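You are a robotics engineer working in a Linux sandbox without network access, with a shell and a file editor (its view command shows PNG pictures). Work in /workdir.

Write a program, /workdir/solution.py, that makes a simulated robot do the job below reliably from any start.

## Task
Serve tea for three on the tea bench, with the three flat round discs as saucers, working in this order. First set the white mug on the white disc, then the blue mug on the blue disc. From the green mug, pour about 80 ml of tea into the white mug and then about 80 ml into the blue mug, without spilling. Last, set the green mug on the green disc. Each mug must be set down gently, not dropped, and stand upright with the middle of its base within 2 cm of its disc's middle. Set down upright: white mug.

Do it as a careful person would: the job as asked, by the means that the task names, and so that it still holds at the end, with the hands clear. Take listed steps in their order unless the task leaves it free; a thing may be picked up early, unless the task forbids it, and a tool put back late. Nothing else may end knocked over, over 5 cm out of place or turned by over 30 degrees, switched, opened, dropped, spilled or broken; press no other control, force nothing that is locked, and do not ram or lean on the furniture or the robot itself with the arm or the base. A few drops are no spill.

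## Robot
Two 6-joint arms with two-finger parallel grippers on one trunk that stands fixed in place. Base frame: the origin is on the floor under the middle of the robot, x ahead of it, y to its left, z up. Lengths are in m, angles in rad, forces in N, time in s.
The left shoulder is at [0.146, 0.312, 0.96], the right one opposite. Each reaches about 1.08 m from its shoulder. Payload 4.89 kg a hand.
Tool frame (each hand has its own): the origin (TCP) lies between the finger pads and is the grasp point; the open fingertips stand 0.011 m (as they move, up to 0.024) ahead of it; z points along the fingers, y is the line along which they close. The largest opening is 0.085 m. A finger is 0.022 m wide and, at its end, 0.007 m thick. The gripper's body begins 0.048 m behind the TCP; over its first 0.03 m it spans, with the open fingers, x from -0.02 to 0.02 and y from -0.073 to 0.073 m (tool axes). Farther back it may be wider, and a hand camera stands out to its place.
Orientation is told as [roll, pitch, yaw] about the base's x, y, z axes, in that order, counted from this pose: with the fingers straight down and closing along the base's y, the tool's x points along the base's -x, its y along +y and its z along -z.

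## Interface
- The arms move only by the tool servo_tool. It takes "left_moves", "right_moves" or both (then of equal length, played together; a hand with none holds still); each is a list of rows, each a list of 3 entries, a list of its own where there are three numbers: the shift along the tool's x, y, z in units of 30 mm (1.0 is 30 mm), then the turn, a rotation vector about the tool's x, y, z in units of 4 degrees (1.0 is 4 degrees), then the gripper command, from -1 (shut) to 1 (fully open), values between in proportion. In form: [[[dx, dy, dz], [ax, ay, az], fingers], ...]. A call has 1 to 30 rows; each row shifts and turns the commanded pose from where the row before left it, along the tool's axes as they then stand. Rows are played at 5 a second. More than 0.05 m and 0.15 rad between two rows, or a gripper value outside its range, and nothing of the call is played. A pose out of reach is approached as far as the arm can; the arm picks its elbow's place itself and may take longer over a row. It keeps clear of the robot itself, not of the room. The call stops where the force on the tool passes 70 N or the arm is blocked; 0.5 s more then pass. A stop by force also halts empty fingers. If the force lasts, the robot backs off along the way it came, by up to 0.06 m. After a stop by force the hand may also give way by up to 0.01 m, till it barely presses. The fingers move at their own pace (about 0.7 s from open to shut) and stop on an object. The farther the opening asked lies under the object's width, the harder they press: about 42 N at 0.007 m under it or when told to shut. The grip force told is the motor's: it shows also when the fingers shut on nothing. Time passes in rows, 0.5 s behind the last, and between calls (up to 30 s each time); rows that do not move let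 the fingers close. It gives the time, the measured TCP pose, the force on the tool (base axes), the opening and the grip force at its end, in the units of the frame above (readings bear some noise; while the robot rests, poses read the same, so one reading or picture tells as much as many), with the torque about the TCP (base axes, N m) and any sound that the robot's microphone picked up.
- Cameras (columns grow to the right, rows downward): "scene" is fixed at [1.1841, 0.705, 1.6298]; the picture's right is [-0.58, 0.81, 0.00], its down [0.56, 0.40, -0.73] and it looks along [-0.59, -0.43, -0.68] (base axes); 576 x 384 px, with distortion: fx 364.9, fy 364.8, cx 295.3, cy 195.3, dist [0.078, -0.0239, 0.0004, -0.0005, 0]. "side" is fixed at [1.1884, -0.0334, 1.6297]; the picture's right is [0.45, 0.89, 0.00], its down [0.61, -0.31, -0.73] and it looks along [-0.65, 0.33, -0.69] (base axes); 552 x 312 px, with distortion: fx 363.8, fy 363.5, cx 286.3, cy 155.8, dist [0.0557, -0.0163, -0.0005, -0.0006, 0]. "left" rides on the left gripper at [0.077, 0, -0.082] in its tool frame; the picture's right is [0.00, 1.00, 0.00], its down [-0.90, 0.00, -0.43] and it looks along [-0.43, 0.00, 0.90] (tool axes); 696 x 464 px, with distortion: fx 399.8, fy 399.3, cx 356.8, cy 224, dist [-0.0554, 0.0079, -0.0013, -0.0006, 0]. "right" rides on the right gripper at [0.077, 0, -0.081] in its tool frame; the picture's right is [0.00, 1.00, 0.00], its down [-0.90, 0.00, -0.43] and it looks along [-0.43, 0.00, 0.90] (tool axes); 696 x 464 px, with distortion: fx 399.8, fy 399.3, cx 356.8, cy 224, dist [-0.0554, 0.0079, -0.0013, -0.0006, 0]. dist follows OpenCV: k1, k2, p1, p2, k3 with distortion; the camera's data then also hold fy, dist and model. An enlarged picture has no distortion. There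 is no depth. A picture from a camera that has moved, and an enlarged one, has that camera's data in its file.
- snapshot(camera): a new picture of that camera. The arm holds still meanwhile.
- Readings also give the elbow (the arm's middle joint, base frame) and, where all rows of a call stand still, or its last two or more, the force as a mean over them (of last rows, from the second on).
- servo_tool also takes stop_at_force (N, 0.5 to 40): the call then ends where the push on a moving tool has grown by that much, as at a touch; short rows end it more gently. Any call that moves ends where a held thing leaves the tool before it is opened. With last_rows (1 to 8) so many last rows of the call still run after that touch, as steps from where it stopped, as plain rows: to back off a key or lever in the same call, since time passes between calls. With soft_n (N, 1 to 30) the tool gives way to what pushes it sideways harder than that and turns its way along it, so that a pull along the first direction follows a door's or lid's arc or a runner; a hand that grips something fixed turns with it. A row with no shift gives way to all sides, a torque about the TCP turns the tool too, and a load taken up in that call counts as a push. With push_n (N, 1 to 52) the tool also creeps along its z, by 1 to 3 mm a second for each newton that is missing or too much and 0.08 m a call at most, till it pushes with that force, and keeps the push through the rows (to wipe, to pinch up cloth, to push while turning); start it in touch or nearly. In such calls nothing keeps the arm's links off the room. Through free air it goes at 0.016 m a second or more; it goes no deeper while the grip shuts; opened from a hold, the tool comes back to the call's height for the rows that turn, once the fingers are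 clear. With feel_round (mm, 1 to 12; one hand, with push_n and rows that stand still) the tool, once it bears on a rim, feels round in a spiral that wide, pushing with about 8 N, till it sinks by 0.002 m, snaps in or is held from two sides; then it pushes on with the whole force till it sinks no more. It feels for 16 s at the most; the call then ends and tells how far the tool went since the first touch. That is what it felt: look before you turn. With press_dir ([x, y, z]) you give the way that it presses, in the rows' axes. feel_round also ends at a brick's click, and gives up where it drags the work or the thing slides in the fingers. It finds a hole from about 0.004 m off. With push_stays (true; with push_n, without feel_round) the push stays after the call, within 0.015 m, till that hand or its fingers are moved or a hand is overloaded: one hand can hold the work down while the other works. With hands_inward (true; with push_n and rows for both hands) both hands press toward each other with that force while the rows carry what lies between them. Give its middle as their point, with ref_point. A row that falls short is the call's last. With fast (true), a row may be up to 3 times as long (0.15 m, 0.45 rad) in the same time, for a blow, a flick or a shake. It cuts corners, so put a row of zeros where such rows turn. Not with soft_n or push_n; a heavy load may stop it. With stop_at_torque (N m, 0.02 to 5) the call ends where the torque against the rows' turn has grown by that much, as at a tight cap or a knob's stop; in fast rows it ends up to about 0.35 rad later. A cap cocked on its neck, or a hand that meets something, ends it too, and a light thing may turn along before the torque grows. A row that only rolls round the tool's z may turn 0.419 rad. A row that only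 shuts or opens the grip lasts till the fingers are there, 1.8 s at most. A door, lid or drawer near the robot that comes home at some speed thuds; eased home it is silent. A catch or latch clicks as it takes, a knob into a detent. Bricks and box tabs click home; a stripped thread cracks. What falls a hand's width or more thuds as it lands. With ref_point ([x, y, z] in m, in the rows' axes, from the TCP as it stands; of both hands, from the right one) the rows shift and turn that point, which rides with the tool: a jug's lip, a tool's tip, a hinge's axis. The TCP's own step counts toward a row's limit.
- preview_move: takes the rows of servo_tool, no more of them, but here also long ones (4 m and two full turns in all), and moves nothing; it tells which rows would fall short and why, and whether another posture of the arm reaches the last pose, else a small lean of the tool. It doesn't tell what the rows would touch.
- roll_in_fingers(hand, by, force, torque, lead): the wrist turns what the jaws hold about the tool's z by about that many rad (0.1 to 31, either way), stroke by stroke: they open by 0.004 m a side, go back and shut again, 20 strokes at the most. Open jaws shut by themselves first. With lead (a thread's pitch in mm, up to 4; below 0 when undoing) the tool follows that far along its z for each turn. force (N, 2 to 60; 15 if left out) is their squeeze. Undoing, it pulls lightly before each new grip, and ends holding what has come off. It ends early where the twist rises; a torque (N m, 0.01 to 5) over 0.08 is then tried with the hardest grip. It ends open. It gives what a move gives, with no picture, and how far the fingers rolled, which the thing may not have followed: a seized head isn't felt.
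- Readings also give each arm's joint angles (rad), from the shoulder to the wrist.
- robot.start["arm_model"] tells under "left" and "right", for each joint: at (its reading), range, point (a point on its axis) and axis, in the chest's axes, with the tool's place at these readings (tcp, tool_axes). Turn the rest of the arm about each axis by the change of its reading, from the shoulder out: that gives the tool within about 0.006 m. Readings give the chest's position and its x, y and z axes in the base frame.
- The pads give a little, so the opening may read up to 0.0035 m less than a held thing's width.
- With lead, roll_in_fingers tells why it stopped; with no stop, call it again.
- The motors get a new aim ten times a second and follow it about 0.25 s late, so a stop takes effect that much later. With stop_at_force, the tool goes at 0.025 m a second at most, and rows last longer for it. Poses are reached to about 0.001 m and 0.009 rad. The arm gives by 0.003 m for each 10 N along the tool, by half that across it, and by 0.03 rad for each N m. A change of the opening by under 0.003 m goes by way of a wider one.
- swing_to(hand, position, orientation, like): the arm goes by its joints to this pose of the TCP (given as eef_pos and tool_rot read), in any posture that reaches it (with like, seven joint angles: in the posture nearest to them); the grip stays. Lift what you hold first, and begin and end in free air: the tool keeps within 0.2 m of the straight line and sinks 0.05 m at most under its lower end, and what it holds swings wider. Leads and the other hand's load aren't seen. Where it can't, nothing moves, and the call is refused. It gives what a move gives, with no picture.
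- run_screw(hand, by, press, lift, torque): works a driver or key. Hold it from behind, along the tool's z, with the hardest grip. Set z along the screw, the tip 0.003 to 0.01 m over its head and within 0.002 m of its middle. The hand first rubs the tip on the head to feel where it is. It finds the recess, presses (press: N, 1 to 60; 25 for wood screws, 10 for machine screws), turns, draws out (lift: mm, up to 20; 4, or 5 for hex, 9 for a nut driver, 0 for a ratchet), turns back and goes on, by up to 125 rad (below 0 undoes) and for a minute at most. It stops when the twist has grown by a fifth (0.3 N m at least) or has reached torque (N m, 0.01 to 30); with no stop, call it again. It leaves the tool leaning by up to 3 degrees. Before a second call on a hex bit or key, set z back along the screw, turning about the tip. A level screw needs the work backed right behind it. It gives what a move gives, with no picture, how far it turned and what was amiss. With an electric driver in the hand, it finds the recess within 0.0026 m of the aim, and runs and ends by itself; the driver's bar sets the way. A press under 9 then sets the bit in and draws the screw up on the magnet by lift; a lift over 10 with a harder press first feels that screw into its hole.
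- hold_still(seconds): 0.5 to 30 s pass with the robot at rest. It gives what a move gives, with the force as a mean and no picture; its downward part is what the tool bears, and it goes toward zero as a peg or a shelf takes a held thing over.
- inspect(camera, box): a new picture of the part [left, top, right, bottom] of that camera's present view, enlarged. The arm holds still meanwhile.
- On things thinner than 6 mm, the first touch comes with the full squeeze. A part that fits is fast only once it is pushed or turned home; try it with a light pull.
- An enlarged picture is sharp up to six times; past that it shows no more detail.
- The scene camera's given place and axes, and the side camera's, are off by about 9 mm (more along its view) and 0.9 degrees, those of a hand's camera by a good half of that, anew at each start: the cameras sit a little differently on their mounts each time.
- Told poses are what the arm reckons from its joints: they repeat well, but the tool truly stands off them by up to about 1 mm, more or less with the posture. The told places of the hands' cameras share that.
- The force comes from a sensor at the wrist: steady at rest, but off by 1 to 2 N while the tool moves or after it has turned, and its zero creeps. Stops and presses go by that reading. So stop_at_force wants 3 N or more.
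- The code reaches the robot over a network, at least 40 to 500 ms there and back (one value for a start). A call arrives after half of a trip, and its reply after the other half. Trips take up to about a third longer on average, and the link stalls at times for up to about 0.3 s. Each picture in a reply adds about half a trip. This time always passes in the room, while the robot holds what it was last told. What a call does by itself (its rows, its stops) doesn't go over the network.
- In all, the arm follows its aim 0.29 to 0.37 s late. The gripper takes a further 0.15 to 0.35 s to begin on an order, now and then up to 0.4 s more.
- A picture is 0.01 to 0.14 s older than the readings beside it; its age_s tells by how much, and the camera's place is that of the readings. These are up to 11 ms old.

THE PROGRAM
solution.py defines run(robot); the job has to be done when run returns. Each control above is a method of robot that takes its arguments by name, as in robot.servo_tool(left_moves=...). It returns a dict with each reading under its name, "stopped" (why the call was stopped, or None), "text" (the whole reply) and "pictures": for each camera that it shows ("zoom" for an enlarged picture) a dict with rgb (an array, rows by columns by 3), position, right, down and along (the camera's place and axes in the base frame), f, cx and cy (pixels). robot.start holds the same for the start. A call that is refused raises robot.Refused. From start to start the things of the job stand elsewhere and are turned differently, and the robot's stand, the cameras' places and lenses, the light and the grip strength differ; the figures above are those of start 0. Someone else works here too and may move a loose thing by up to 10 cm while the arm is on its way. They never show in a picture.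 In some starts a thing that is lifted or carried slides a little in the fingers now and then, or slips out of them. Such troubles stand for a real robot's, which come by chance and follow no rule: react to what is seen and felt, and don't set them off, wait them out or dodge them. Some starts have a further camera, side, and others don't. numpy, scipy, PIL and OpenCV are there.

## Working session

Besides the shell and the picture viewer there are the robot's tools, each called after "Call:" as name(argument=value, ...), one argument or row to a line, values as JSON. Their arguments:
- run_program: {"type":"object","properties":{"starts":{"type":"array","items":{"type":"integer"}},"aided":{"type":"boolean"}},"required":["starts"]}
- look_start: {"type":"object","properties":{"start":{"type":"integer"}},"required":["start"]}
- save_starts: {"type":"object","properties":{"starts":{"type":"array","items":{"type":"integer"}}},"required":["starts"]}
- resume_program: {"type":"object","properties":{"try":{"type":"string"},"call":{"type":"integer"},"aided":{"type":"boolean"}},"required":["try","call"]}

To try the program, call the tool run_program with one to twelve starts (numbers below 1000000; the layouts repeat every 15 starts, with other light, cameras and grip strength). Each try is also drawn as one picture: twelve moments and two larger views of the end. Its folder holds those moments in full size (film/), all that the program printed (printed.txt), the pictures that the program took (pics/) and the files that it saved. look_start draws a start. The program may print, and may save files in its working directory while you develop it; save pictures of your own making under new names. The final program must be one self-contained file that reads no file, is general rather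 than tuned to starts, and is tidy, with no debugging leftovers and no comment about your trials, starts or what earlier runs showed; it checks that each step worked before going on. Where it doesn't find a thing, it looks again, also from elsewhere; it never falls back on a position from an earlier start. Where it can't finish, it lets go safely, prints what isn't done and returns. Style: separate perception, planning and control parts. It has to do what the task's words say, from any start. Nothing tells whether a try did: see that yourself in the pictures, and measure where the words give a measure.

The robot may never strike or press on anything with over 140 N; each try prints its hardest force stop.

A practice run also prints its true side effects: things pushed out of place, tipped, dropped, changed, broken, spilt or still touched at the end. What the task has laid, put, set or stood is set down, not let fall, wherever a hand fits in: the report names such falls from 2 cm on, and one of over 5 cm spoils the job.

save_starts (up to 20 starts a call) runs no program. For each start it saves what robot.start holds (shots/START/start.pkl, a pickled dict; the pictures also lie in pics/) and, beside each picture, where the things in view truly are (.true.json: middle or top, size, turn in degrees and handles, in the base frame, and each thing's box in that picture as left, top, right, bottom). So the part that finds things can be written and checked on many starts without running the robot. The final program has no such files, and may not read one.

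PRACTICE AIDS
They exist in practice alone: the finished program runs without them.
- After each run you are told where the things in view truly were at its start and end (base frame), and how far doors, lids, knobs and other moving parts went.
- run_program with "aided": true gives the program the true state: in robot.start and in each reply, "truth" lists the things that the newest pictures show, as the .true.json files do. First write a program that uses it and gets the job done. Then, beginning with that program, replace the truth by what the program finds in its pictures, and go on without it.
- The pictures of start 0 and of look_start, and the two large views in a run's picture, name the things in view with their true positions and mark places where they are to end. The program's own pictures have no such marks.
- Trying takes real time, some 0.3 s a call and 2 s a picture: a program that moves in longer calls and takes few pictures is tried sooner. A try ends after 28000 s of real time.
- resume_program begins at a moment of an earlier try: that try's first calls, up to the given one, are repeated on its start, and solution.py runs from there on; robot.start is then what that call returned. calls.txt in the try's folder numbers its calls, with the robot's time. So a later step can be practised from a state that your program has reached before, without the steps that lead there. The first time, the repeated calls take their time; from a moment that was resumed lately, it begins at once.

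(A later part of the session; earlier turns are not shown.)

```bash
cd /workdir && cat src/d_control.py src/e_job.py
```

```text
# ---------------------------------------------------------------------------
# Control
# ---------------------------------------------------------------------------

ROW_SECONDS = 0.2
MAX_ROWS = 30
BRISK = (0.22, 0.68)     # top speeds in m/s and rad/s
STEADY = (0.11, 0.35)
GENTLE = (0.04, 0.15)


class Trouble(Exception):
    """A step did not work."""


class Arm:
    """Moves one hand. Every call starts from the measured pose, so errors don't add up."""

    def __init__(self, robot, hand):
        self.robot, self.hand = robot, hand
        self.model = ArmModel(robot.start, hand)
        self.reply = robot.start
        self.opening = WIDEST

    @property
    def pose(self):
        return tool_pose(self.reply, self.hand)

    @property
    def gap(self):
        return self.reply[self.hand + "_finger_gap"]

    @property
    def holding(self):
        return self.opening == 0 and self.gap > 0.003

    def play(self, poses, **options):
        """One row to each pose; returns why the call was stopped, or None."""
        rows = []
        for before, after in zip([self.pose, *poses], poses):
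            step = np.linalg.inv(before) @ after
            spin = Rotation.from_matrix(step[:3, :3]).as_rotvec() / (4 * DEG)
            rows.append([np.round(step[:3, 3] / 0.03, 6).tolist(), np.round(spin, 6).tolist(),
                         2 * self.opening / WIDEST - 1])
        for part in np.array_split(np.arange(len(rows)), np.arange(len(rows) - MAX_ROWS, 0, -MAX_ROWS)[::-1]):
            try:
                self.reply = self.robot.servo_tool(**{self.hand + "_moves": [rows[k] for k in part]}, **options)
            except self.robot.Refused as refusal:
                return str(refusal)
            if self.reply["stopped"]:
                return self.reply["stopped"]
        distance, angle = apart(poses[-1], self.pose)
        return "it fell short" if distance > 0.02 or angle > 4 * DEG else None

    def go(self, poses):
        stopped = self.play(poses)
        if stopped:
            raise Trouble(f"the {self.hand} arm stopped: {stopped}")

    def follow(self, poses, speed=BRISK):
        """Move through the poses, easing in and out."""
        path = [self.pose, *poses]
        seconds = [max(np.divide(apart(a, b), speed)) + 1e-6 for a, b in zip(path, path[1:])]
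        marks = np.r_[0, np.cumsum(seconds)]
        calls = int(marks[-1] / ROW_SECONDS / (MAX_ROWS - 3)) + 1
        rows = int(np.ceil(marks[-1] / ROW_SECONDS / calls)) + 2
        pace = np.minimum(3, np.minimum(np.arange(rows) + 1, rows - np.arange(rows)))
        for call in range(calls):
            self.go(between(path, marks, (call + np.cumsum(pace) / pace.sum()) * marks[-1] / calls))

    def feel_to(self, pose, step, force):
        """Creep to a pose, ending at a touch; returns the distance that was left."""
        rows = min(MAX_ROWS, int(apart(self.pose, pose)[0] / step) + 1)
        self.play(between([self.pose, pose], [0, 1], np.arange(1, rows + 1) / rows), stop_at_force=force)
        return apart(self.pose, pose)[0]

    def travel(self, goal, height):
        """Take the empty hand to a pose by way of a clear height, unwinding the wrist if need be."""
        first, last = (shift(max(0.0, height - pose[2, 3]) * Z) @ pose for pose in (self.pose, goal))
        twist, wanted = self.model.posture([first, last])[1]
        unwind = abs(wanted - twist) > 1.5
        if self.pose[2, 3] < height - 0.002 and (unwind or self.opening < WIDEST):
            self.follow([first])
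        self.opening = WIDEST
        if unwind:
            rows = int(abs(wanted - twist) / 0.35) + 1
            self.go([self.pose @ turn(Z, (wanted - twist) * (row + 1) / rows) for row in range(rows)])
            first, twist = self.pose, wanted
        shares = np.linspace(0, 1, 9)
        across = [self.model.twisted(pose, twist + share * (wanted - twist))
                  for pose, share in zip(between([first, last], [0, 1], shares), shares)]
        self.follow(across + [goal])

    def open_to(self, opening):
        self.opening = opening
        self.play([self.pose])

    def rest(self, seconds):
        self.reply = self.robot.hold_still(seconds=seconds)


# ---------------------------------------------------------------------------
# The job
# ---------------------------------------------------------------------------

SERVING = 80.0          # millilitres
SHORT_SERVING = 68.0    # less than this is topped up
AJAR = 0.047            # opening of the fingers round a handle
HEADROOM = 0.33         # empty hands travel this high over the bench
MAX_STEPS = 40

# Where the cameras look from, as (hand, x, y, height over the shoulder): wide views, then
# close ones that the bench fills, in which pale things are not overexposed.
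VANTAGES = ([("left" if y > 0.2 else "right", 0.55, y, 0.37) for y in (0.56, 0.0, 0.3, 0.14, -0.2, 0.75)]
            + [("left" if y > 0.2 else "right", 0.6, y, 0.2) for y in (0.0, 0.14, -0.14, 0.28, -0.28, 0.42, 0.56, 0.7)])
PARKING = {"left": (0.5, 0.62, 0.26), "right": (0.5, -0.5, 0.26)}


class NotFound(Exception):
    """Something was not seen from anywhere."""


@dataclass
class Load:
    """A mug in a hand."""
    colour: str
    arm: Arm
    pinch: np.ndarray       # the tool's pose in the mug's frame as it was meant to be
    grip: np.ndarray        # and as it was last seen
    tea: float = None

    @property
    def shape(self):
        return SHAPES[self.colour]

    @property
    def pose(self):
        return self.arm.pose @ np.linalg.inv(self.grip)

    @property
    def secure(self):
        distance, angle = apart(self.pinch, self.grip)
        return distance < 0.008 and angle < 14 * DEG


class Job:
    def __init__(self, robot):
        self.arms = {hand: Arm(robot, hand) for hand in HANDS}
        self.cameras = {hand: Camera(robot, hand) for hand in HANDS}
        self.shoulder = self.arms["left"].model.base[2]
        self.scene = Scene()
        self.load = None
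        self.served = {"white": 0.0, "blue": 0.0}

    # Order of work

    def undone(self):
        """The steps that are still to do, in their order, as (words, action, colour)."""
        def placing(colour):
            done = self.scene.seated(colour) and not self.holds(colour)
            return [] if done else [(f"set the {colour} mug on its disc", self.place, colour)]

        pours = [(f"pour into the {colour} mug", self.serve, colour)
                 for colour, amount in self.served.items() if amount < SHORT_SERVING]
        return placing("white") + placing("blue") + pours + placing("green")

    def work(self):
        """Do the first open step again and again, until a last look finds nothing amiss."""
        troubled = False
        for _ in range(MAX_STEPS):
            try:
                if troubled:
                    self.free_hand()
                    troubled = False
                if self.scene.missing():
                    self.search(self.scene.missing())
                for _, action, colour in self.undone()[:1]:
                    action(colour)
                if not self.undone():
                    self.search([(colour, "mug") for colour in COLOURS])
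                    if not self.undone():
                        return
            except Trouble as trouble:
                print(f"Trying again, as {trouble}.")
                troubled = True

    def finish(self):
        for step in (self.free_hand, self.let_down, self.raise_hands):
            try:
                step()
            except Trouble as trouble:
                print(f"While letting go, {trouble}.")
        for words, _, _ in self.undone():
            print(f"Not done: {words}.")
        for colour, amount in self.served.items():
            print(f"The {colour} mug holds about {amount:.0f} ml.")

    # Looking

    @property
    def clear_height(self):
        return self.shoulder + 0.2 if self.scene.bench is None else self.scene.bench + HEADROOM

    def look(self, arm):
        """Take a picture with this arm's camera; returns the view and the things seen in it."""
        view, load = self.cameras[arm.hand].view(arm.gap), self.load
        if load:
            pose = find_held(view, load.shape, load.grip) if arm.holding else None
            if pose is None:
                raise Trouble(f"the {load.colour} mug is not seen in the hand")
            load.grip, load.tea = np.linalg.inv(pose) @ view.tool, tea_volume(view, load.shape, pose)
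            view.cover_mug(load.shape, pose)
        return view, self.scene.update(view, load and load.colour)

    def search(self, things):
        """Look from one place after another until all these things have been seen."""
        things, views = set(things), []
        for hand, x, y, height in VANTAGES:
            arm = self.arms[hand]
            self.make_way(arm, y, 0.4)
            arm.travel(plan_view(arm.model, (x, y, self.shoulder + height), self.cameras[hand].told), self.clear_height)
            view, seen = self.look(arm)
            views.append(view)
            things -= seen
            charted = len(self.scene.spots) > 0
            if not things and (charted or len(views) > 1):
                if not charted:
                    self.scene.chart(views)
                return
        for thing in things:
            self.scene.forget(thing)
        raise NotFound(", ".join("the " + " ".join(thing) for thing in sorted(things)))

    def confirm(self, arm, colour, leeway):
        """Look at a mug; it must be seen, and within leeway of where it was thought to be."""
        thing = (colour, "mug")
        before = self.scene.poses[thing]
        if thing not in self.look(arm)[1]:
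            self.scene.forget(thing)
            raise Trouble(f"the {colour} mug is not seen where it was")
        distance, angle = apart(before, self.scene.poses[thing])
        return distance < leeway and angle < 10 * DEG

    def make_way(self, arm, y, margin):
        """Park the other hand unless it is raised and this far to its own side of y."""
        other = self.arms["left" if arm.hand == "right" else "right"]
        x, parked_y, height = PARKING[other.hand]
        place = other.pose[:3, 3]
        in_the_way = (place[1] - y) * np.sign(parked_y) < margin and abs(place[1] - parked_y) > 0.1
        if in_the_way or place[2] < self.clear_height - 0.02:
            goal = plan_view(other.model, (x, parked_y, self.shoulder + height), np.eye(4))
            other.travel(goal, self.clear_height)

    def raise_hands(self):
        for arm in self.arms.values():
            if arm.pose[2, 3] < self.clear_height - 0.02 and not arm.holding:
                arm.follow([shift((self.clear_height - arm.pose[2, 3]) * Z) @ arm.pose])

    # Handling mugs

    def holds(self, colour):
        return self.load is not None and self.load.colour == colour

    def take(self, colour):
        """Pinch a mug's handle and lift it, looking at it twice on the way."""
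        if self.holds(colour):
            return
        self.free_hand()
        scene, thing = self.scene, (colour, "mug")
        mouths = [scene.mouth(other) for other, amount in self.served.items()
                  if colour == "green" and amount < SHORT_SERVING]
        choice = plan_grip({hand: arm.model for hand, arm in self.arms.items()}, SHAPES[colour],
                           scene.poses[thing], scene.saucer(colour), mouths, scene.posts(colour))
        if choice is None:
            scene.forget(thing)
            raise Trouble(f"no hand can get at the {colour} mug's handle")
        hand, lean, swing = choice
        arm, grip = self.arms[hand], pinch(SHAPES[colour], lean)
        steps = len(self.undone())

        def tool():
            return scene.poses[thing] @ turn(Z, swing) @ grip

        self.make_way(arm, 0.0, 0.45)
        arm.travel(overlook(tool()), self.clear_height)
        if not self.confirm(arm, colour, 0.025) or len(self.undone()) != steps:
            raise Trouble("things stand otherwise than it seemed")
        arm.opening = AJAR
        arm.follow([backed_off(tool())], STEADY)
        if not self.confirm(arm, colour, 0.008):
            raise Trouble(f"the {colour} mug has moved")
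        scene.refine_bench(colour)
        if arm.feel_to(tool(), 0.005, 6) > 0.004:
            arm.follow([backed_off(tool())], STEADY)
            raise Trouble(f"the fingers met something before the {colour} mug's handle")
        arm.open_to(0)
        self.load = Load(colour, arm, grip, grip)
        if abs(arm.gap - HANDLE_WIDTH) > 0.005:
            self.release()
            raise Trouble(f"the fingers missed the {colour} mug's handle")
        arm.follow([shift(CARRY_LIFT * Z) @ tool()], GENTLE)
        self.look(arm)

    def carry(self, goal):
        load = self.load
        start = standing(load.pose[:3, 3], heading_of(load.pose))
        start[2, 3] = max(start[2, 3], self.scene.bench + CARRY_LIFT)
        route = plan_carry(load.arm.model, load.shape, load.grip, start, goal, self.scene.posts(load.colour))
        if route is None:
            raise Trouble(f"there is no free way for the {load.colour} mug")
        load.arm.follow(route @ load.grip, STEADY)

    def bring_over(self, place):
        """Carry the load to just above a place and look again; returns the pose it hovers at."""
        load = self.load
        cost, heading = plan_set_down(load.arm.model, load.pose, load.grip, place, self.scene.posts(load.colour))
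        if np.isinf(cost):
            raise Trouble(f"there is no room to set the {load.colour} mug down")
        hover = standing(np.r_[place[:2], self.scene.bench + CARRY_LIFT], heading)
        self.carry(hover)
        self.look(load.arm)
        return hover

    def set_down(self, hover, height):
        """Right the load, lower it until it is felt to stand at about this height, and let go."""
        load = self.load
        load.arm.follow([hover @ load.grip], GENTLE)
        below = shift((self.scene.bench - 0.005 - hover[2, 3]) * Z) @ hover
        for _ in range(3):
            load.arm.feel_to(below @ load.grip, 0.0025, 4)
            if load.pose[2, 3] < height + 0.003 or not load.arm.holding:
                break
        self.release()

    def release(self):
        load, self.load = self.load, None
        thing = (load.colour, "mug")
        self.scene.poses[thing] = standing(load.pose[:3, 3], heading_of(load.pose))
        load.arm.open_to(AJAR)
        load.arm.follow([backed_off(load.arm.pose)], STEADY)
        self.confirm(load.arm, load.colour, np.inf)

    def free_hand(self):
        """Stand a held mug on the nearest free spot; just draw back from one that has slipped."""
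        load = self.load
        if load and load.arm.holding:
            spot = plan_spot(load.arm.model, load.shape, load.pose, load.grip,
                             self.scene.free_spots(), self.scene.posts(load.colour))
            try:
                if spot is not None:
                    self.set_down(self.bring_over(spot), spot[2])
            finally:
                self.let_down()
        elif load:
            self.release()

    def let_down(self):
        """The last resort: stand a held mug on whatever is under it."""
        if self.load and self.load.arm.holding:
            self.set_down(standing(self.load.pose[:3, 3], heading_of(self.load.pose)), self.scene.bench + DISC_HEIGHT)

    def place(self, colour):
        self.take(colour)
        saucer = self.scene.saucer(colour)
        hover = self.bring_over(saucer)
        if np.linalg.norm(self.scene.saucer(colour) - saucer) < 0.006:
            self.set_down(hover, saucer[2])

    # Pouring

    def serve(self, colour):
        """Pour what a mug lacks, judging by the levels in both mugs before and after."""
        self.take("green")
        load, scene = self.load, self.scene
        cost, heading, side = plan_pour(load.arm.model, load.pose, load.grip, scene.mouth(colour), scene.posts("green"))
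        if np.isinf(cost):
            raise Trouble(f"there is no room to pour into the {colour} mug")
        self.check_hold()
        self.carry(beside(standing(scene.mouth(colour), heading), side))
        if not self.confirm(load.arm, colour, 0.015) or not scene.seated(colour):
            return
        self.check_hold()
        self.served[colour] = scene.tea[colour] or self.served[colour]
        if self.served[colour] >= SHORT_SERVING:
            return
        held, wanted = load.tea, SERVING - self.served[colour]
        if held is None:
            raise Trouble("no tea is seen in the green mug")
        site = standing(scene.mouth(colour), heading)
        self.pour(site, held, wanted)
        self.served[colour] = SERVING
        load.arm.rest(1.0)      # the last drops fall into the mug
        load.arm.follow([beside(site, side) @ load.grip], STEADY)
        self.confirm(load.arm, colour, np.inf)
        poured = wanted if load.tea is None else held - load.tea
        self.served[colour] = scene.tea[colour] or SERVING - wanted + poured

    def pour(self, site, held, wanted):
        load = self.load
        brink, tilts = plan_tilts(held, wanted)
        load.arm.follow([pouring(site, tilt) @ load.grip for tilt in np.linspace(0, brink, 6)], STEADY)
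        try:
            self.look(load.arm)
            self.check_hold()
            load.arm.go([pouring(site, tilt) @ load.grip for tilt in tilts])
        except Trouble:
            if load.arm.holding:
                load.arm.follow([shift(0.02 * Z) @ pouring(site, 0) @ load.grip], STEADY)
            raise

    def check_hold(self):
        if not self.load.secure:
            raise Trouble(f"the {self.load.colour} mug has slid in the fingers")


def run(robot):
    job = Job(robot)
    try:
        job.work()
    except NotFound as things:
        print(f"Not found from any side: {things}.")
    finally:
        job.finish()
```

```bash
cd /workdir && cat src/a_common.py src/b_see.py; cat dev/spy.py dev/build.sh
```

```text
"""Serve tea for three: set two mugs on their discs, pour into both, set the third down.

Parts: geometry, perception (model fits to the hand cameras' pictures), planning
(grips, routes and the pour), control (the arms) and the job that ties them together.
Poses are 4 x 4 matrices in the base frame; lengths are in m, angles in rad.
"""
from dataclasses import dataclass
from itertools import product

import cv2
import numpy as np
from scipy import ndimage
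from scipy.spatial.transform import Rotation, Slerp

# ---------------------------------------------------------------------------
# Geometry
# ---------------------------------------------------------------------------

DEG = np.pi / 180
X, Y, Z = np.eye(3)
FINGERS_DOWN = np.diag([-1.0, 1.0, -1.0])
HANDS = ("left", "right")
COLOURS = ("white", "blue", "green")


@dataclass(frozen=True)
class Shape:
    """A kind of mug. Its frame: origin in the middle of the base, z up, handle toward -x."""
    height: float
    rim: float        # radius of the middle line of the rounded rim
    bead: float       # half the thickness of the rim
    shine: int        # 1 where the rim is lighter than its surroundings, -1 where darker
    bore: float       # inner radius at the base
    floor: float      # height of the inner bottom
    handle: tuple     # (radius, height) along the handle's outer face, from the top down
    bow: tuple        # (radius, height) of the middle of the handle's upper bend

    @property
    def radius(self):
        return self.rim + self.bead

    def bore_at(self, height):
        return self.bore + 0.025 * height

    def millilitres(self, level):
        return 1e6 * np.pi * self.bore_at((self.floor + level) / 2) ** 2 * (level - self.floor)


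CHINA = Shape(0.095, 0.0382, 0.0017, 1, 0.034, 0.006,
              ((0.046, 0.081), (0.053, 0.083), (0.061, 0.080), (0.069, 0.073),
               (0.075, 0.063), (0.077, 0.053)), (0.054, 0.060))
ENAMEL = Shape(0.080, 0.0429, 0.0013, -1, 0.038, 0.003,
               ((0.046, 0.069), (0.053, 0.071), (0.061, 0.070), (0.068, 0.066),
                (0.073, 0.059), (0.075, 0.051)), (0.054, 0.051))
SHAPES = {"white": CHINA, "blue": ENAMEL, "green": ENAMEL}
HANDLE_WIDTH = 0.014
DISC_RADIUS = 0.0495
DISC_HEIGHT = 0.006
WIDEST = 0.085          # the largest opening of the fingers


def shift(offset):
    pose = np.eye(4)
    pose[:3, 3] = offset
    return pose


def turn(axis, angle):
    pose = np.eye(4)
    pose[:3, :3] = cv2.Rodrigues(np.asarray(axis, float) * angle)[0]
    return pose


def nudged(values):
    """A rigid motion from a shift and a rotation vector."""
    return shift(values[:3]) @ turn(values[3:], 1.0)


def moved(pose, points):
    return np.asarray(points) @ pose[:3, :3].T + pose[:3, 3]


def unit(vectors):
    return vectors / np.maximum(np.linalg.norm(vectors, axis=-1, keepdims=True), 1e-12)


def wrapped(angle):
    return (angle + np.pi) % (2 * np.pi) - np.pi


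def standing(place, heading):
    return shift(place) @ turn(Z, heading)


def heading_of(pose):
    return np.arctan2(-pose[0, 1], pose[1, 1])


def tilt_of(pose):
    return np.arccos(np.clip(pose[2, 2], -1, 1))


def apart(a, b):
    """Distance and angle between two poses."""
    cosine = (np.trace(a[:3, :3].T @ b[:3, :3]) - 1) / 2
    return np.linalg.norm(a[:3, 3] - b[:3, 3]), np.arccos(np.clip(cosine, -1, 1))


def gap_between(a, b):
    """Level distance between two poses."""
    return np.linalg.norm(a[:2, 3] - b[:2, 3])


def between(poses, marks, wanted):
    """Poses at the wanted marks along a path whose poses lie at the given marks."""
    poses = np.asarray(poses)
    wanted = np.clip(wanted, marks[0], marks[-1])
    result = np.tile(np.eye(4), (len(wanted), 1, 1))
    result[:, :3, :3] = Slerp(marks, Rotation.from_matrix(poses[:, :3, :3]))(wanted).as_matrix()
    for axis in range(3):
        result[:, axis, 3] = np.interp(wanted, marks, poses[:, axis, 3])
    return result


def spokes(count):
    angles = np.arange(count) * 2 * np.pi / count
    return np.stack([np.cos(angles), np.sin(angles), 0 * angles], axis=1)


def leaning(lean):
    """Tool with its camera on top and its fingers raised from straight down toward +x."""
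    return turn(Y, -lean) @ turn(X, np.pi)


# ---------------------------------------------------------------------------
# Perception
# ---------------------------------------------------------------------------

def sample(image, pixels):
    return ndimage.map_coordinates(image, [pixels[..., 1], pixels[..., 0]], order=1, mode="nearest")


def told_pose(picture):
    pose = np.eye(4)
    pose[:3] = np.stack([picture[key] for key in ("right", "down", "along", "position")], axis=1)
    return pose


def tool_pose(reply, hand):
    pose = shift(reply[hand + "_eef_pos"])
    pose[:3, :3] = Rotation.from_euler("xyz", reply[hand + "_tool_rot"]).as_matrix() @ FINGERS_DOWN
    return pose


class View:
    """A hand camera's picture, with the parts that the fingers or a held mug cover marked."""

    def __init__(self, picture, tool, mount):
        self.picture, self.tool, self.pose = picture, tool, tool @ mount
        self.eye = self.pose[:3, 3]
        self.rgb = cv2.GaussianBlur(np.asarray(picture["rgb"], np.float32), (0, 0), 0.7)
        red, green, blue = np.moveaxis(self.rgb / np.percentile(self.rgb, 75), 2, 0)
        self.grey, self.pale = (red + green + blue) / 3, blue
        self.vivid = np.maximum(green, blue) - red
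        self.free = np.pad(np.ones(np.subtract(red.shape, 6), np.uint8), 3)

    def pixels(self, points):
        local = (np.asarray(points) - self.eye) @ self.pose[:3, :3]
        x, y = np.moveaxis(np.clip(local[..., :2] / np.maximum(local[..., 2:], 1e-3), -1.5, 1.5), -1, 0)
        k1, k2, p1, p2, k3 = self.picture.get("dist", np.zeros(5))
        r2 = x * x + y * y
        gain = 1 + r2 * (k1 + r2 * (k2 + r2 * k3))
        u = x * gain + 2 * p1 * x * y + p2 * (r2 + 2 * x * x)
        v = y * gain + 2 * p2 * x * y + p1 * (r2 + 2 * y * y)
        return np.stack([self.picture["cx"] + u * self.picture["f"],
                         self.picture["cy"] + v * self.picture.get("fy", self.picture["f"])], axis=-1)

    def normals(self, points, tangents):
        """Directions in the picture that point to the left of the tangents."""
        return unit(self.pixels(points + 1e-4 * tangents) - self.pixels(points))[..., ::-1] * (1, -1)

    def cover(self, points):
        cv2.fillConvexPoly(self.free, cv2.convexHull(self.pixels(points).astype(np.int32)), 0)

    def cover_fingers(self, gap):
        tip = 0.025 - 0.013 * (gap / WIDEST) ** 2
        for side in (-1, 1):
            finger = product((-0.012, 0.012), (gap / 2 - 0.001, gap / 2 + 0.015), (-0.04, tip))
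            self.cover(moved(self.tool, np.array(list(finger)) * (1, side, 1)))
            link = product((-0.02, 0.02), (gap / 2, 0.08), (-0.06, tip - 0.045))
            self.cover(moved(self.tool, np.array(list(link)) * (1, side, 1)))

    def cover_mug(self, shape, pose):
        self.cover(np.r_[circle(pose, shape.radius + 0.002, shape.height)[0], circle(pose, shape.bore + 0.005, 0)[0]])
        handle = product((-shape.bore, -shape.handle[-1][0]), (-0.009, 0.009), (0.03, shape.handle[1][1]))
        self.cover(moved(pose, list(handle)))

    def shows(self, points):
        return sample(self.free, self.pixels(points)) > 0

    def shades(self, image, points):
        """The image's values at those of the points that show."""
        return sample(image, self.pixels(points))[self.shows(points)]

    def tint(self, colour):
        """A grey-scale image in which things of this colour are brighter than the bench."""
        return self.pale if colour == "white" else self.vivid


def fit_edges(view, image, outline, spread, reaches, faint=0.02, least=0.8):
    """Fit a model to the edges in an image; returns its values and the share of it that was met.

    outline(values) gives points and tangents, the brighter side on the tangent's left.
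    spread is how far from zero each value may be expected; reaches are in pixels.
    Hidden parts count as missed once less than the share `least` of the outline shows.
    """
    spread = np.asarray(spread, float)
    values = np.zeros(len(spread))
    for reach in reaches:
        points, tangents = outline(values * spread)
        pixels, normals = view.pixels(points), view.normals(points, tangents)
        steps = np.arange(-reach, reach + 0.1, 0.2)
        spots = pixels[:, None] + steps[:, None] * normals[:, None]
        rise = sample(image, spots + 0.8 * normals[:, None]) - sample(image, spots - 0.8 * normals[:, None])
        best = np.argmax(rise * (1 - 0.4 * (steps / (reach + 2)) ** 2), axis=1)
        shown = view.shows(points)
        trust = shown * (np.abs(steps[best]) < reach - 0.1) * np.clip(rise[np.arange(len(best)), best] / faint - 0.5, 0, 1)
        slopes = np.stack([np.sum((view.pixels(outline((values + nudge) * spread)[0]) - pixels) * normals, 1) / 0.01
                           for nudge in 0.01 * np.eye(len(spread))], axis=1)
        change = np.zeros(len(spread))
        for scale in np.geomspace(reach, max(0.5, reach / 6), 4):
            weights = trust / (1 + ((steps[best] - slopes @ change) / scale) ** 2) ** 2
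            change = np.linalg.solve(slopes.T * weights @ slopes + np.eye(len(spread)),
                                     slopes.T * weights @ steps[best] - values)
        values += change
    met = trust * (np.abs(steps[best] - slopes @ change) < 1.2)
    fit_edges.last = (pixels, normals, steps[best], slopes @ change, trust)  # DEV
    return values * spread, met.sum() / max(shown.sum(), least * len(shown))


# Straight edges of an open finger in the tool frame, in mm: the light strip and the dark pad.
FINGER_EDGES = (((11, 44.1, -25), (11, 44.1, 7), 14), ((11, 49.2, -1), (11, 49.2, -25), 10),
                ((11, 48.2, -26.35), (11, 45.1, -26.35), 4), ((7, 47.7, -26.35), (7, 45.1, -26.35), 3),
                ((7, 42.6, 11), (-7, 42.6, 11), 7), ((-10.95, 42.6, 6), (-10.95, 42.6, -23), 10),
                ((11, 44.1, 10.95), (11, 42.9, 10.95), 3))


def fit_mount(picture, told):
    """The camera's true pose on its hand, from a picture of the open fingers; None if unclear."""
    points = np.concatenate([np.linspace(a, b, count) * (1, side, 1) / 1000
                             for side in (-1, 1) for a, b, count in FINGER_EDGES])
    tangents = np.concatenate([np.tile(unit(np.subtract(a, b)) * (side, 1, side), (count, 1))
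                               for side in (-1, 1) for a, b, count in FINGER_EDGES])
    view = View(picture, np.eye(4), told)
    normals = view.normals(points, tangents)
    offsets = np.array(list(product(range(-13, 14), range(-13, 14), range(-26, 27, 2)))) / 1000
    pixels = view.pixels(points - (offsets @ told[:3, :3].T)[:, None])
    rise = sample(view.grey, pixels + 3 * normals) - sample(view.grey, pixels - 3 * normals)
    rough = told @ shift(offsets[np.argmax(np.clip(rise, -0.3, 0.3).sum(axis=1))])
    values, met = fit_edges(view, view.grey,
                            lambda values: (moved(told @ np.linalg.inv(rough @ nudged(values)), points), tangents),
                            [0.02] * 6, (6, 4, 2, 2))
    return rough @ nudged(values) if met > 0.6 else None


def circle(pose, radius, height, count=72):
    """Points and tangents of a circle about a pose's z axis, its inside to the left from above."""
    return moved(pose, radius * spokes(count) + height * Z), np.cross(Z, spokes(count)) @ pose[:3, :3].T


def rim_outline(shape, pose, eye):
    """The inner and outer edge of a mug's rim: a dark bead on enamel, a light one on china."""
    points, tangents = circle(pose, shape.rim, shape.height - shape.bead)
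    outward = unit(np.cross(tangents, eye - points))
    return (np.r_[points + shape.bead * outward, points - shape.bead * outward],
            shape.shine * np.r_[tangents, -tangents])


def ring_places(view, image, height, edges, middle, reach, faint, count=6):
    """Likeliest (score, x, y) of a level ring whose edges are (radius, +1 if brighter inside)."""
    pitch = 0.0015
    half, margin = np.ceil(np.divide(reach, pitch)).astype(int) * np.ones(2, int), int(0.052 / pitch)
    xs, ys = (middle[k] + pitch * np.arange(-half[k] - margin, half[k] + margin + 1) for k in (0, 1))
    plane = np.stack([*np.meshgrid(xs, ys, indexing="ij"), np.full((len(xs), len(ys)), height)], axis=2)
    pixels = view.pixels(plane).astype(np.float32)
    shown = cv2.remap(view.free, pixels, None, cv2.INTER_NEAREST).astype(np.float32)
    slope_x, slope_y = np.gradient(cv2.GaussianBlur(cv2.remap(image, pixels, None, cv2.INTER_LINEAR), (0, 0), 0.6))
    scale = shown / (np.hypot(slope_x, slope_y) + faint)
    total, seen = np.zeros((2, *(2 * half + 1)), np.float32)
    for (radius, sense), (cosine, sine, _) in product(edges, spokes(48).tolist()):
        i, j = margin + round(radius * cosine / pitch), margin + round(radius * sine / pitch)
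        part = np.s_[i:i + total.shape[0], j:j + total.shape[1]]
        total -= (sense * cosine * slope_x[part] + sense * sine * slope_y[part]) * scale[part]
        seen += shown[part]
    score = total / np.maximum(seen, 30 * len(edges))
    peaks = np.argwhere((score == ndimage.maximum_filter(score, 15)) & (score > 0.15))
    return sorted(((score[i, j], xs[i + margin], ys[j + margin]) for i, j in peaks), reverse=True)[:count]


def colour_at(view, points):
    """The name of the colour that most of these points show, or None."""
    pixels = view.pixels(points)[view.shows(points)]
    if len(pixels) < 5:
        return None
    rgb = view.rgb[pixels[:, 1].astype(int), pixels[:, 0].astype(int)]
    hue, saturation, value = cv2.cvtColor(rgb[None] / 255, cv2.COLOR_RGB2HSV)[0].T
    shares = {"white": np.mean((saturation < 0.2) & (value > 0.4)),
              "blue": np.mean((saturation > 0.22) & (hue > 178) & (hue < 255)),
              "green": np.mean((saturation > 0.22) & (hue > 80) & (hue < 170))}
    colour = max(shares, key=shares.get)
    return colour if shares[colour] > 0.5 else None


def is_disc(view, colour, pose):
    """Whether a ring is filled with one flat colour, unlike a mug's mouth, which darkens inward."""
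    middle, margin, around = (circle(pose, radius, 0)[0] for radius in (0.025, 0.046, 0.055))
    if colour_at(view, np.r_[middle, margin]) != colour:
        return False
    middle, margin, around = (view.shades(view.tint(colour), ring) for ring in (middle, margin, around))
    if min(len(margin), len(around)) < 5:
        return False
    DBG.append((colour + ' disc', pose[:3, 3], np.median(margin) - np.median(around), np.percentile(np.abs(middle - np.median(margin)), 70) if len(middle) else 0))  # DEV
    uneven = np.abs(middle - np.median(margin)) > 0.1
    return np.median(margin) > np.median(around) - 0.01 and uneven.sum() <= 0.3 * len(middle)


def find_disc(view, colour, near, reach, leeway=0.002):
    """Pose of a disc's top within reach of near, and within about leeway of its height; or None."""
< truncated lines 329-336 >
    return None


def handle_points(shape, poses, aside):
    """Points down the handle's outer face, this far to its side, for each of the mug's poses."""
    radius, height = ndimage.zoom(np.array(shape.handle[:-1]), (3, 1), order=1).T
    points = np.stack([-radius, np.full_like(radius, aside), height], axis=1)
    return np.array([moved(pose, points) for pose in poses])


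def find_handle(view, colour, pose):
    """The mug's pose turned about its axis to where a handle of its colour shows, or None."""
    shape = SHAPES[colour]
    images = [view.pale] if colour == "white" else [view.vivid, -view.grey]
    poses = [pose @ turn(Z, angle) for angle in np.arange(0, 360, 0.5) * DEG]
    steps = []
    for side in (-1, 1):
        inner, outer = (handle_points(shape, poses, side * (HANDLE_WIDTH / 2 + d)) for d in (-0.002, 0.002))
        step = np.max([sample(image, view.pixels(inner)) - sample(image, view.pixels(outer)) for image in images], 0)
        steps.append(np.mean(step / (np.abs(step) + 0.06) * view.shows(outer), axis=1))
    score = ndimage.gaussian_filter1d(np.min(steps, axis=0) + np.mean(steps, axis=0), 1.5, mode="wrap") / 2
    peaks = np.flatnonzero((score == ndimage.maximum_filter1d(score, 21, mode="wrap")) & (score > 0.4))
    for peak in sorted(peaks, key=score.__getitem__, reverse=True):
        if colour_at(view, handle_points(shape, [poses[peak]], 0)[0]) == colour:
            DBG.append((colour + ' handle', pose[:3, 3], score[peak], peak / 2))  # DEV
            return poses[peak]
    return None


def has_dark_rim(view, pose, shape):
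    """Whether a dark line runs round the mouth, as on the enamel mugs."""
    rings = [circle(pose, shape.rim + extra, shape.height - shape.bead)[0] for extra in np.linspace(0, 0.009, 10)]
    shades = sample(view.grey, view.pixels(rings))[:, view.shows(rings[-1])]
    return shades.size > 0 and np.median(shades[-1] - shades.min(axis=0)) > 0.09


def find_mug(view, colour, near, reach, known=None):
    """Pose of a mug that stands upright within reach of near, or None.

    Its handle may be hidden if its rim is still where it was known to be.
    """
    shape = SHAPES[colour]
    edges = [(shape.rim + side * 0.0018, side * shape.shine) for side in (-1, 1)]
    for _, x, y in ring_places(view, view.pale, near[2] + shape.height - shape.bead, edges, near, reach, 0.012):
        rough = np.array([x, y, near[2]])
        values, met = fit_edges(view, view.pale, lambda values: rim_outline(shape, shift(rough + values), view.eye),
                                [0.01, 0.01, 0.004], (5, 3, 2, 2))
        place = shift(rough + values)
        DBG.append((colour + ' mug', rough + values, _, met))  # DEV
        if met < 0.55 or has_dark_rim(view, place, shape) != (shape.shine < 0):
            continue
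        pose = find_handle(view, colour, place)
        if pose is not None:
            return pose
        if known is not None and gap_between(place, known) < 0.015:
            return place @ turn(Z, heading_of(known))
    return None


def find_held(view, shape, grip):
    """Pose of the mug in the fingers, which may have slid and swung between the pads; or None."""
    def placed(motion):
        return view.tool @ motion @ np.linalg.inv(grip)

    swings = np.array([turn(Y, angle) for angle in np.arange(-45, 20, 1.5) * DEG])
    slides = np.array([shift([x, 0, z]) for x, z in product(np.arange(-0.02, 0.021, 0.002), repeat=2)])
    motions = (slides[:, None] @ swings).reshape(-1, 4, 4)
    rim = np.c_[circle(np.eye(4), shape.rim, shape.height - shape.bead, 48)[0], np.ones(48)]
    ridge = shape.shine * (cv2.GaussianBlur(view.pale, (0, 0), 2) - cv2.GaussianBlur(view.pale, (0, 0), 8))
    ridge *= view.free / (np.abs(ridge) + 0.08)
    scores = sample(ridge, view.pixels(rim @ placed(motions)[:, :3].transpose(0, 2, 1))).mean(axis=1)
    rough = motions[np.argmax(scores)]
    values, met = fit_edges(view, view.pale, lambda values: rim_outline(shape, placed(nudged(values) @ rough), view.eye),
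                            [0.005, 0.001, 0.005, 0.01, 0.1, 0.01], (6, 4, 2, 2))
    DBG.append((scores.max(), met))  # DEV
    return placed(nudged(values) @ rough) if met > 0.5 else None


def shore(shape, pose, level):
    """Points and tangents where a level surface, this high on a mug's axis, meets its wall."""
    points, tangents = circle(pose, shape.bore_at(level), level)
    excess = points[:, 2] - moved(pose, level * Z)[2]
    return points - np.outer(excess / pose[2, 2], pose[:3, 2]), -tangents


def through_mouth(shape, pose, eye, points):
    """Which of these points inside a mug can be seen from the eye."""
    eye, points = (moved(np.linalg.inv(pose), each) for each in (eye, points))
    crossing = points + (eye - points) * (shape.height - points[..., 2:]) / (eye[2] - points[..., 2:])
    return np.linalg.norm(crossing[..., :2], axis=-1) < shape.bore


def tea_volume(view, shape, pose):
    """Millilitres in a mug that is nearly upright, from the tea's edge on the wall; or None."""
    levels = np.arange(shape.floor + 0.004, shape.height - 0.01, 0.0002)
    points = np.array([shore(shape, pose, level)[0] for level in levels])
    shown = view.shows(points) & through_mouth(shape, pose, view.eye, points)
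    shade = np.log(sample(view.pale, view.pixels(points)) + 0.15)
    step = np.clip(shade[6:] - shade[:-6], -0.3, 0.3) * (shown[6:] & shown[:-6])
    score = ndimage.gaussian_filter1d(step.sum(axis=1) / np.maximum(shown[:-6].sum(axis=1), 14), 1)
    DBG.append(score)  # DEV
    level = levels[np.argmax(score) + 3]
    surface = circle(pose, shape.bore - 0.008, level)[0]
    surface = surface[through_mouth(shape, pose, view.eye, surface)]
    brown = np.sum(view.shades(view.vivid, surface) < -0.15 * view.shades(view.grey, surface))
    return shape.millilitres(level) if score.max() > 0.07 and brown > max(3, len(surface) / 4) else None


class Camera:
    """The camera on one hand. It learns how it sits on its mount from the open fingers."""

    def __init__(self, robot, hand):
        self.robot, self.hand = robot, hand
        picture = robot.start["pictures"][hand]
        self.told = np.linalg.inv(tool_pose(robot.start, hand)) @ told_pose(picture)
        self.mount = fit_mount(picture, self.told)

    def view(self, gap):
        picture = self.robot.snapshot(camera=self.hand)["pictures"][self.hand]
        if self.mount is None and gap > WIDEST - 0.001:
            self.mount = fit_mount(picture, self.told)
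        view = View(picture, told_pose(picture) @ np.linalg.inv(self.told),
                    self.told if self.mount is None else self.mount)
        view.cover_fingers(gap)
        return view


def field_of(view, height):
    """Middle and reach of the part of a level plane that a view covers well."""
    distance = (height - view.eye[2]) / view.pose[2, 2]
    return view.eye + distance * view.pose[:3, 2], 0.8 * distance


def find_bench(view):
    """Height of the bench, from the apparent size of a coloured disc; or None."""
    rings = [(*ring, height) for height in view.eye[2] - np.geomspace(0.3, 0.75, 20)
             for ring in ring_places(view, view.vivid, height, [(DISC_RADIUS, 1)], *field_of(view, height), 0.05, 1)]
    for (_, *place), colour in product(sorted(rings, reverse=True)[:3], ("blue", "green")):
        disc = find_disc(view, colour, place, 0.02, leeway=0.03)
        if disc is not None:
            return disc[2, 3] - DISC_HEIGHT
    return None


class Scene:
    """What is known of the bench. Things are keyed (colour, "mug" or "disc")."""
    THINGS = tuple((colour, kind) for kind in ("mug", "disc") for colour in COLOURS)

    def __init__(self):
        self.bench = None
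        self.poses = {}
        self.ranges = {}                    # from how far each thing was measured
        self.tea = {}                       # millilitres in each standing mug in the last view
        self.clutter = np.zeros((0, 4))     # posts round whatever else stands on the bench
        self.spots = np.zeros((0, 2))       # places on the bench with room for a mug

    def missing(self):
        return [thing for thing in self.THINGS if thing not in self.poses]

    def forget(self, thing):
        self.poses.pop(thing, None)

    def update(self, view, held=None):
        """Take in a view; returns the things seen in it. Discs are sought round the known mugs."""
        if self.bench is None:
            self.bench = find_bench(view)
        seen = set()
        if self.bench is None:
            return seen
        for thing in self.THINGS:
            colour, kind = thing
            if thing == (held, "mug"):
                continue
            old = self.poses.get(thing)
            height = self.bench + (DISC_HEIGHT if kind == "disc" else DISC_HEIGHT / 2)
            area = field_of(view, height) if old is None else (np.r_[old[:2, 3], height], 0.13)
            pose = find_disc(view, colour, *area) if kind == "disc" else find_mug(view, colour, *area, old)
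            if pose is not None:
                seen.add(thing)
                self.note(thing, pose, np.linalg.norm(pose[:3, 3] - view.eye))
            if kind == "mug" and thing in self.poses:
                self.tea[colour] = None if pose is None else tea_volume(view, SHAPES[colour], pose)
                view.cover_mug(SHAPES[colour], self.poses[thing] if pose is None else pose)
        return seen

    def note(self, thing, pose, distance):
        """Keep a new pose unless an older one, seen from nearer, agrees with it."""
        old = self.poses.get(thing)
        if old is None or distance < max(0.35, self.ranges[thing]) or gap_between(old, pose) > 0.025 * distance:
            self.poses[thing], self.ranges[thing] = pose, distance

    def refine_bench(self, colour):
        """Take the bench's height from a mug seen from close by."""
        mug = self.poses[colour, "mug"]
        if all(gap_between(mug, self.poses[other, "disc"]) > 0.09 for other in COLOURS):
            self.bench = mug[2, 3]

    def saucer(self, colour):
        return np.r_[self.poses[colour, "disc"][:2, 3], self.bench + DISC_HEIGHT]

    def mouth(self, colour):
        return moved(self.poses[colour, "mug"], SHAPES[colour].height * Z)

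    def chart(self, views):
        """Mark the free bench and the dark things on it, such as appliances, from wide views."""
        pitch = 0.01
        cells = np.stack(np.meshgrid(np.arange(0.2, 1.3, pitch), np.arange(-1.1, 1.1, pitch), [self.bench],
                                     indexing="ij"), axis=-1)[:, :, 0]
        shown, light, dark = np.zeros((3, *cells.shape[:2]))
        for view in views:
            for colour in COLOURS:
                view.cover_mug(SHAPES[colour], self.poses[colour, "mug"])
            shade = sample(view.rgb.min(axis=2) / np.percentile(view.rgb, 75), view.pixels(cells))
            shown += view.shows(cells)
            light += view.shows(cells) & (shade > 0.55)
            dark += view.shows(cells) & (shade < 0.36)
        known = np.any([np.linalg.norm(cells - pose[:3, 3], axis=2) < 0.06 for pose in self.poses.values()], axis=0)
        top = ndimage.binary_opening((light > shown / 2) | known, iterations=5)
        behind_bench = np.cumsum(top, axis=0) * pitch > 0.12       # which the floor is not
        blocked = behind_bench & (dark >= np.maximum(shown, 1) / 2) & ~known
        border = cells[blocked & ~ndimage.binary_erosion(blocked)]
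        self.clutter = np.c_[border + 0.25 * Z, np.full(len(border), pitch / 2)]
        self.spots = cells[ndimage.distance_transform_edt(top) * pitch > 0.07, :2]

    def posts(self, but):
        """Everything that stands on the bench but one mug, as posts (x, y, top, radius)."""
        return np.concatenate([self.clutter] + [mug_posts(SHAPES[colour], pose) for (colour, kind), pose
                                                in self.poses.items() if kind == "mug" and colour != but])

    def free_spots(self):
        """Places on the bench itself, off the discs."""
        discs = np.array([self.saucer(colour) for colour in COLOURS])
        spots = self.spots[np.linalg.norm(self.spots[:, None] - discs[:, :2], axis=2).min(axis=1) > 0.1]
        return np.c_[spots, np.full(len(spots), self.bench)]

    def seated(self, colour):
        mug, disc = (self.poses.get((colour, kind)) for kind in ("mug", "disc"))
        return mug is not None and disc is not None and gap_between(mug, disc) < 0.013


import time, json, sys
class Spy:
    def __init__(s,robot):
        s.r=robot; s.start=robot.start; s.Refused=robot.Refused; s.f=open('log.txt','w'); s.clock=0; s.n=0; s.T={}; s.recs=[]
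        s.truth(robot.start)
    def log(s,*a): print(s.n,s.clock,*a,file=s.f,flush=True)
    def truth(s,r):
        for t in r.get('truth',[]):
            if 'mug' not in t['name'] and 'disc' not in t['name']: continue
            old=s.T.setdefault(t['name'],[])
            if not any(np.linalg.norm(np.subtract(o['centre'],t['centre']))<0.002 and abs(o['tilt']-t['tilt'])<2 for o in old[-6:]):
                old.append(t); s.log('      truth',t['name'],t['centre'],t['yaw'],t['tilt'])
    def servo_tool(s,**k):
        h='left' if 'left_moves' in k else 'right'; s.n+=1
        r=s.r.servo_tool(**k); s.clock=r['clock']
        f=sys._getframe(); names=[]
        while f and f.f_code.co_name not in('work','run'): names.append(f.f_code.co_name); f=f.f_back
        s.log(h,'/'.join(n for n in names[::-1] if n not in('servo_tool','play','go')),len(k[h+'_moves']),r[h+'_eef_pos'],'gap',r[h+'_finger_gap'],r[h+'_finger_force'],r[h+'_ft_force'],r['stopped'] or '',*[l for l in r['text'].split('\n') if 'sound' in l or 'heard' in l])
        s.truth(r); return r
    def hold_still(s,**k): s.n+=1; return s.r.hold_still(**k)
    def snapshot(s,**k): s.n+=1; r=s.r.snapshot(**k); s.truth(r); return r
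    def inspect(s,**k): s.n+=1; return s.r.inspect(**k)
_run,_look,_pour=run,Job.look,Job.pour
def look(self,arm,*a,**k):
    view,seen=_look(self,arm,*a,**k); L=self.load; R=arm.robot
    R.recs.append(dict(n=R.n,hand=arm.hand,gap=arm.gap,held=L and L.colour,grip=L and L.grip.tolist(),poses={' '.join(k):v.tolist() for k,v in self.scene.poses.items()})); json.dump(R.recs,open('recs.json','w'))
    R.log('  LOOK bench',self.scene.bench and round(self.scene.bench,4),*[c[0]+k[0]+str((self.scene.poses[c,k][:3,3]*1000).round().astype(int)) for c,k in sorted(seen)],{c:round(t,1) for c,t in self.scene.tea.items() if t})
    if L:
        d=np.linalg.inv(L.pinch)@L.grip
        R.log('  HELD',L.colour,(d[:3,3]*1000).round(1),(Rotation.from_matrix(d[:3,:3]).as_rotvec()/DEG).round(1),'tea',L.tea and round(L.tea,1))
    return view,seen
Job.look=look
def run(robot): _run(Spy(robot))
#!/bin/bash
cd /workdir; cat src/*.py | grep -v '# DEV$' > solution.py
for f in "$@"; do cat dev/$f >> solution.py; done
python -c "import ast;ast.parse(open('solution.py').read())"; wc -l solution.py
```

```bash
cd /workdir && ls runs/010_start4 runs/010_start4/pics runs/010_start4/film; for s in 4; do cut -c1-210 runs/010_start$s/log.txt | tail -n 60; done
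```

```text
runs/010_start4:
calls.txt
film
film.png
log.txt
pics
printed.txt
recs.json
solution.py

runs/010_start4/film:
00_0s.png
01_12s.png
02_27s.png
03_43s.png
04_58s.png
05_69s.png
06_83s.png
07_96s.png
08_111s.png
09_139s.png
10_156s.png
11_169s.png

runs/010_start4/pics:
000_left.json
000_left.png
000_right.json
000_right.png
000_scene.json
000_scene.png
000_side.json
000_side.png
004_left.json
004_left.png
008_right.json
008_right.png
013_left.json
013_left.png
016_left.json
016_left.png
021_left.json
021_left.png
024_left.json
024_left.png
030_left.json
030_left.png
035_left.json
035_left.png
038_left.json
038_left.png
043_left.json
043_left.png
046_left.json
046_left.png
052_left.json
052_left.png
056_left.json
056_left.png
058_left.json
058_left.png
063_left.json
063_left.png
067_left.json
067_left.png
070_left.json
070_left.png
075_left.json
075_left.png
077_left.json
077_left.png
080_left.json
080_left.png
085_left.json
085_left.png
087_left.json
087_left.png
090_left.json
090_left.png
095_left.json
095_left.png
097_left.json
097_left.png
103_left.json
103_left.png
107_left.json
107_left.png
109_right.json
109_right.png
47 89.9 left serve/take/open_to 1 [0.8397, 0.6879, 0.8707] gap 0.0127 34.7 [0.3, 0.9, 0.6] 
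48 91.6 left serve/take/follow 5 [0.8393, 0.6874, 0.8888] gap 0.0127 34.9 [0.4, 0.4, -4.4] 
48 91.6       truth enamel mug [0.896, 0.687, 0.858] 180.0 0
49 91.6   LOOK bench 0.8012 {'green': np.float64(221.7)}
49 91.6   HELD green [ 0.6  0.1 -1.8] [ 0.2 -0.5  0.3] tea 220.7
50 96.1 left serve/carry/follow 17 [0.778, 0.4889, 0.9923] gap 0.0127 34.6 [0.0, 0.4, -3.9] 
50 96.1       truth enamel mug [0.834, 0.479, 0.961] 170.0 0
51 100.3 left serve/carry/follow 17 [0.6892, 0.1937, 0.9923] gap 0.0127 34.6 [0.8, 0.1, -4.1] 
51 100.3       truth enamel mug [0.737, 0.164, 0.961] 149.0 1
52 100.3   LOOK bench 0.8012 bm[790 221 807] wd[689  56 807] wm[691  57 806] {'green': np.float64(221.7)}
52 100.3   HELD green [ 0.3  0.1 -1.5] [ 0.2 -0.3  0.3] tea 219.7
53 104.2 left serve/pour/follow 14 [0.6046, 0.109, 1.0213] gap 0.0127 34.8 [0.4, 1.7, -4.2] 
53 104.2       truth enamel mug [0.637, 0.089, 0.969] 149.0 26
54 104.2   LOOK bench 0.8012 bd[791 223 805] bm[790 221 807] {'green': np.float64(221.7)}
54 104.2   HELD green [ 0.3  0.1 -1.6] [ 0.1 -0.3  0.2] tea 210.1
55 110.8 left serve/pour 28 [0.5985, 0.1134, 0.9783] gap 0.0127 35.2 [1.2, 0.2, -2.5] 
55 110.8       truth enamel mug [0.647, 0.084, 0.947] 149.0 1
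57 114.6 left serve/follow 8 [0.6893, 0.1926, 0.9925] gap 0.0127 35.0 [0.2, -0.1, -3.0] 
58 114.6   LOOK bench 0.8012 bm[790 221 807] wd[689  56 807] wm[691  57 806] {'green': np.float64(221.7), 'white': np.float64(58.6)}
58 114.6   HELD green [-0.   0.1 -1.5] [ 0.2 -0.1  0.3] tea 146.0
59 116.3 left serve/carry/follow 3 [0.6897, 0.1925, 0.9919] gap 0.0127 34.7 [0.8, 0.3, -2.7] 
60 116.3   LOOK bench 0.8012 bm[790 221 807] wd[689  56 807] wm[691  57 806] {'green': np.float64(221.7), 'white': np.float64(58.6)}
60 116.3   HELD green [ 0.   0.1 -1.6] [ 0.2 -0.1  0.3] tea 146.0
61 120.8 left serve/pour/follow 17 [0.6137, 0.1037, 1.0339] gap 0.0127 34.7 [0.5, 1.4, -3.5] 
61 120.8       truth enamel mug [0.637, 0.09, 0.975] 149.0 38
62 120.8       truth enamel mug [0.776, 0.227, 0.846] 164.0 0
62 120.8   LOOK bench 0.8012 bd[791 223 805] bm[790 221 807] {'green': np.float64(221.7)}
62 120.8   HELD green [ 0.2  0.1 -1.9] [ 0.2 -0.2  0.3] tea 136.5
63 126.7 left serve/pour 24 [0.5989, 0.1127, 0.9781] gap 0.0127 34.5 [0.5, -0.2, -3.0] 
65 130.6 left serve/follow 8 [0.6892, 0.1928, 0.9915] gap 0.0127 34.4 [0.2, -0.3, -2.9] 
66 130.6   LOOK bench 0.8012 bm[790 221 807] wd[689  56 807] wm[691  57 806] {'green': np.float64(221.7), 'white': np.float64(79.6)}
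66 130.6   HELD green [-0.1  0.1 -1.7] [ 0.2 -0.   0.3] tea 126.1
67 133.9 left serve/carry/follow 11 [0.7544, 0.3517, 0.9775] gap 0.0127 34.8 [0.7, 0.0, -2.7] 
67 133.9       truth enamel mug [0.809, 0.335, 0.946] 163.0 0
68 133.9   LOOK bench 0.8012 bd[791 223 807] bm[791 222 807] {'green': np.float64(221.7)}
68 133.9   HELD green [-0.   0.1 -1.8] [ 0.2 -0.1  0.2] tea 125.2
69 138.6 left serve/pour/follow 18 [0.7067, 0.2472, 1.0219] gap 0.0127 35.0 [0.7, 1.3, -4.3] 
69 138.6       truth enamel mug [0.73, 0.24, 0.961] 163.0 41
70 138.6   LOOK bench 0.8012 wd[689  56 807] wm[691  57 806] {'green': np.float64(221.7), 'white': np.float64(82.7)}
70 138.6   HELD green [ 0.1  0.1 -2. ] [ 0.1 -0.2  0.2] tea 115.7
71 145.5 left serve/pour 29 [0.6862, 0.2537, 0.9636] gap 0.0127 35.0 [0.7, 0.5, -2.7] 
71 145.5       truth enamel mug [0.741, 0.237, 0.932] 163.0 1
73 149.3 left serve/follow 8 [0.7554, 0.3531, 0.978] gap 0.0127 34.6 [-0.4, -0.2, -2.1] 
74 149.3   LOOK bench 0.8012 bd[791 223 807] bm[790 222 808] {'blue': np.float64(70.8), 'green': np.float64(221.7)}
74 149.3   HELD green [-0.2  0.1 -2.1] [ 0.2 -0.1  0.2] tea 55.1
75 154.2 left place/bring_over/carry/follow 19 [0.6188, 0.6016, 0.8896] gap 0.0127 34.9 [0.4, 0.0, -2.2] 
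75 154.2       truth enamel mug [0.676, 0.599, 0.859] 177.0 0
76 154.2   LOOK bench 0.8012 {'green': np.float64(221.7)}
76 154.2   HELD green [-0.2  0.1 -2. ] [ 0.2 -0.   0.2] tea 56.0
77 155.8 left place/set_down/follow 3 [0.6181, 0.6025, 0.8902] gap 0.0127 35.1 [0.6, 0.4, -2.3] 
78 158.2 left place/set_down/feel_to 10 [0.6178, 0.6021, 0.8764] gap 0.0127 35.0 [0.5, -0.4, 0.7] stopped in row 9 (left hand): the force on the tool changed by as much as was asked; the commanded pose now lies
78 158.2       truth enamel mug [0.675, 0.6, 0.846] 178.0 0
79 159.7 left place/set_down/release/open_to 1 [0.6178, 0.6021, 0.8765] gap 0.0475 0.1 [-0.1, 0.2, -0.3] 
80 161.4 left place/set_down/release/follow 5 [0.5795, 0.6028, 0.9085] gap 0.0475 0.0 [0.0, 0.3, -0.2] 
81 161.4   LOOK bench 0.8012 gd[689 600 806] gm[690 598 807] {'green': np.float64(59.7)}
82 163.9 left search/travel/follow 8 [0.5796, 0.6038, 1.1314] gap 0.0475 0.0 [0.3, 0.7, -0.4] 
83 165.6 left search/travel/follow 5 [0.5617, 0.5596, 1.2183] gap 0.0852 0.0 [-0.2, -0.3, -0.1] 
84 165.6   LOOK bench 0.8012 bd[791 223 807] bm[790 222 808] gd[689 600 806] gm[690 598 807] {'blue': np.float64(69.9)}
85 169.3 right search/travel/follow 14 [0.5636, 0.0015, 1.2183] gap 0.0852 0.0 [1.1, -1.6, -1.6] 
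86 169.3   LOOK bench 0.8012 bd[791 223 807] bm[790 222 808] wd[689  56 807] wm[691  57 806] {'blue': np.float64(69.0)}
```

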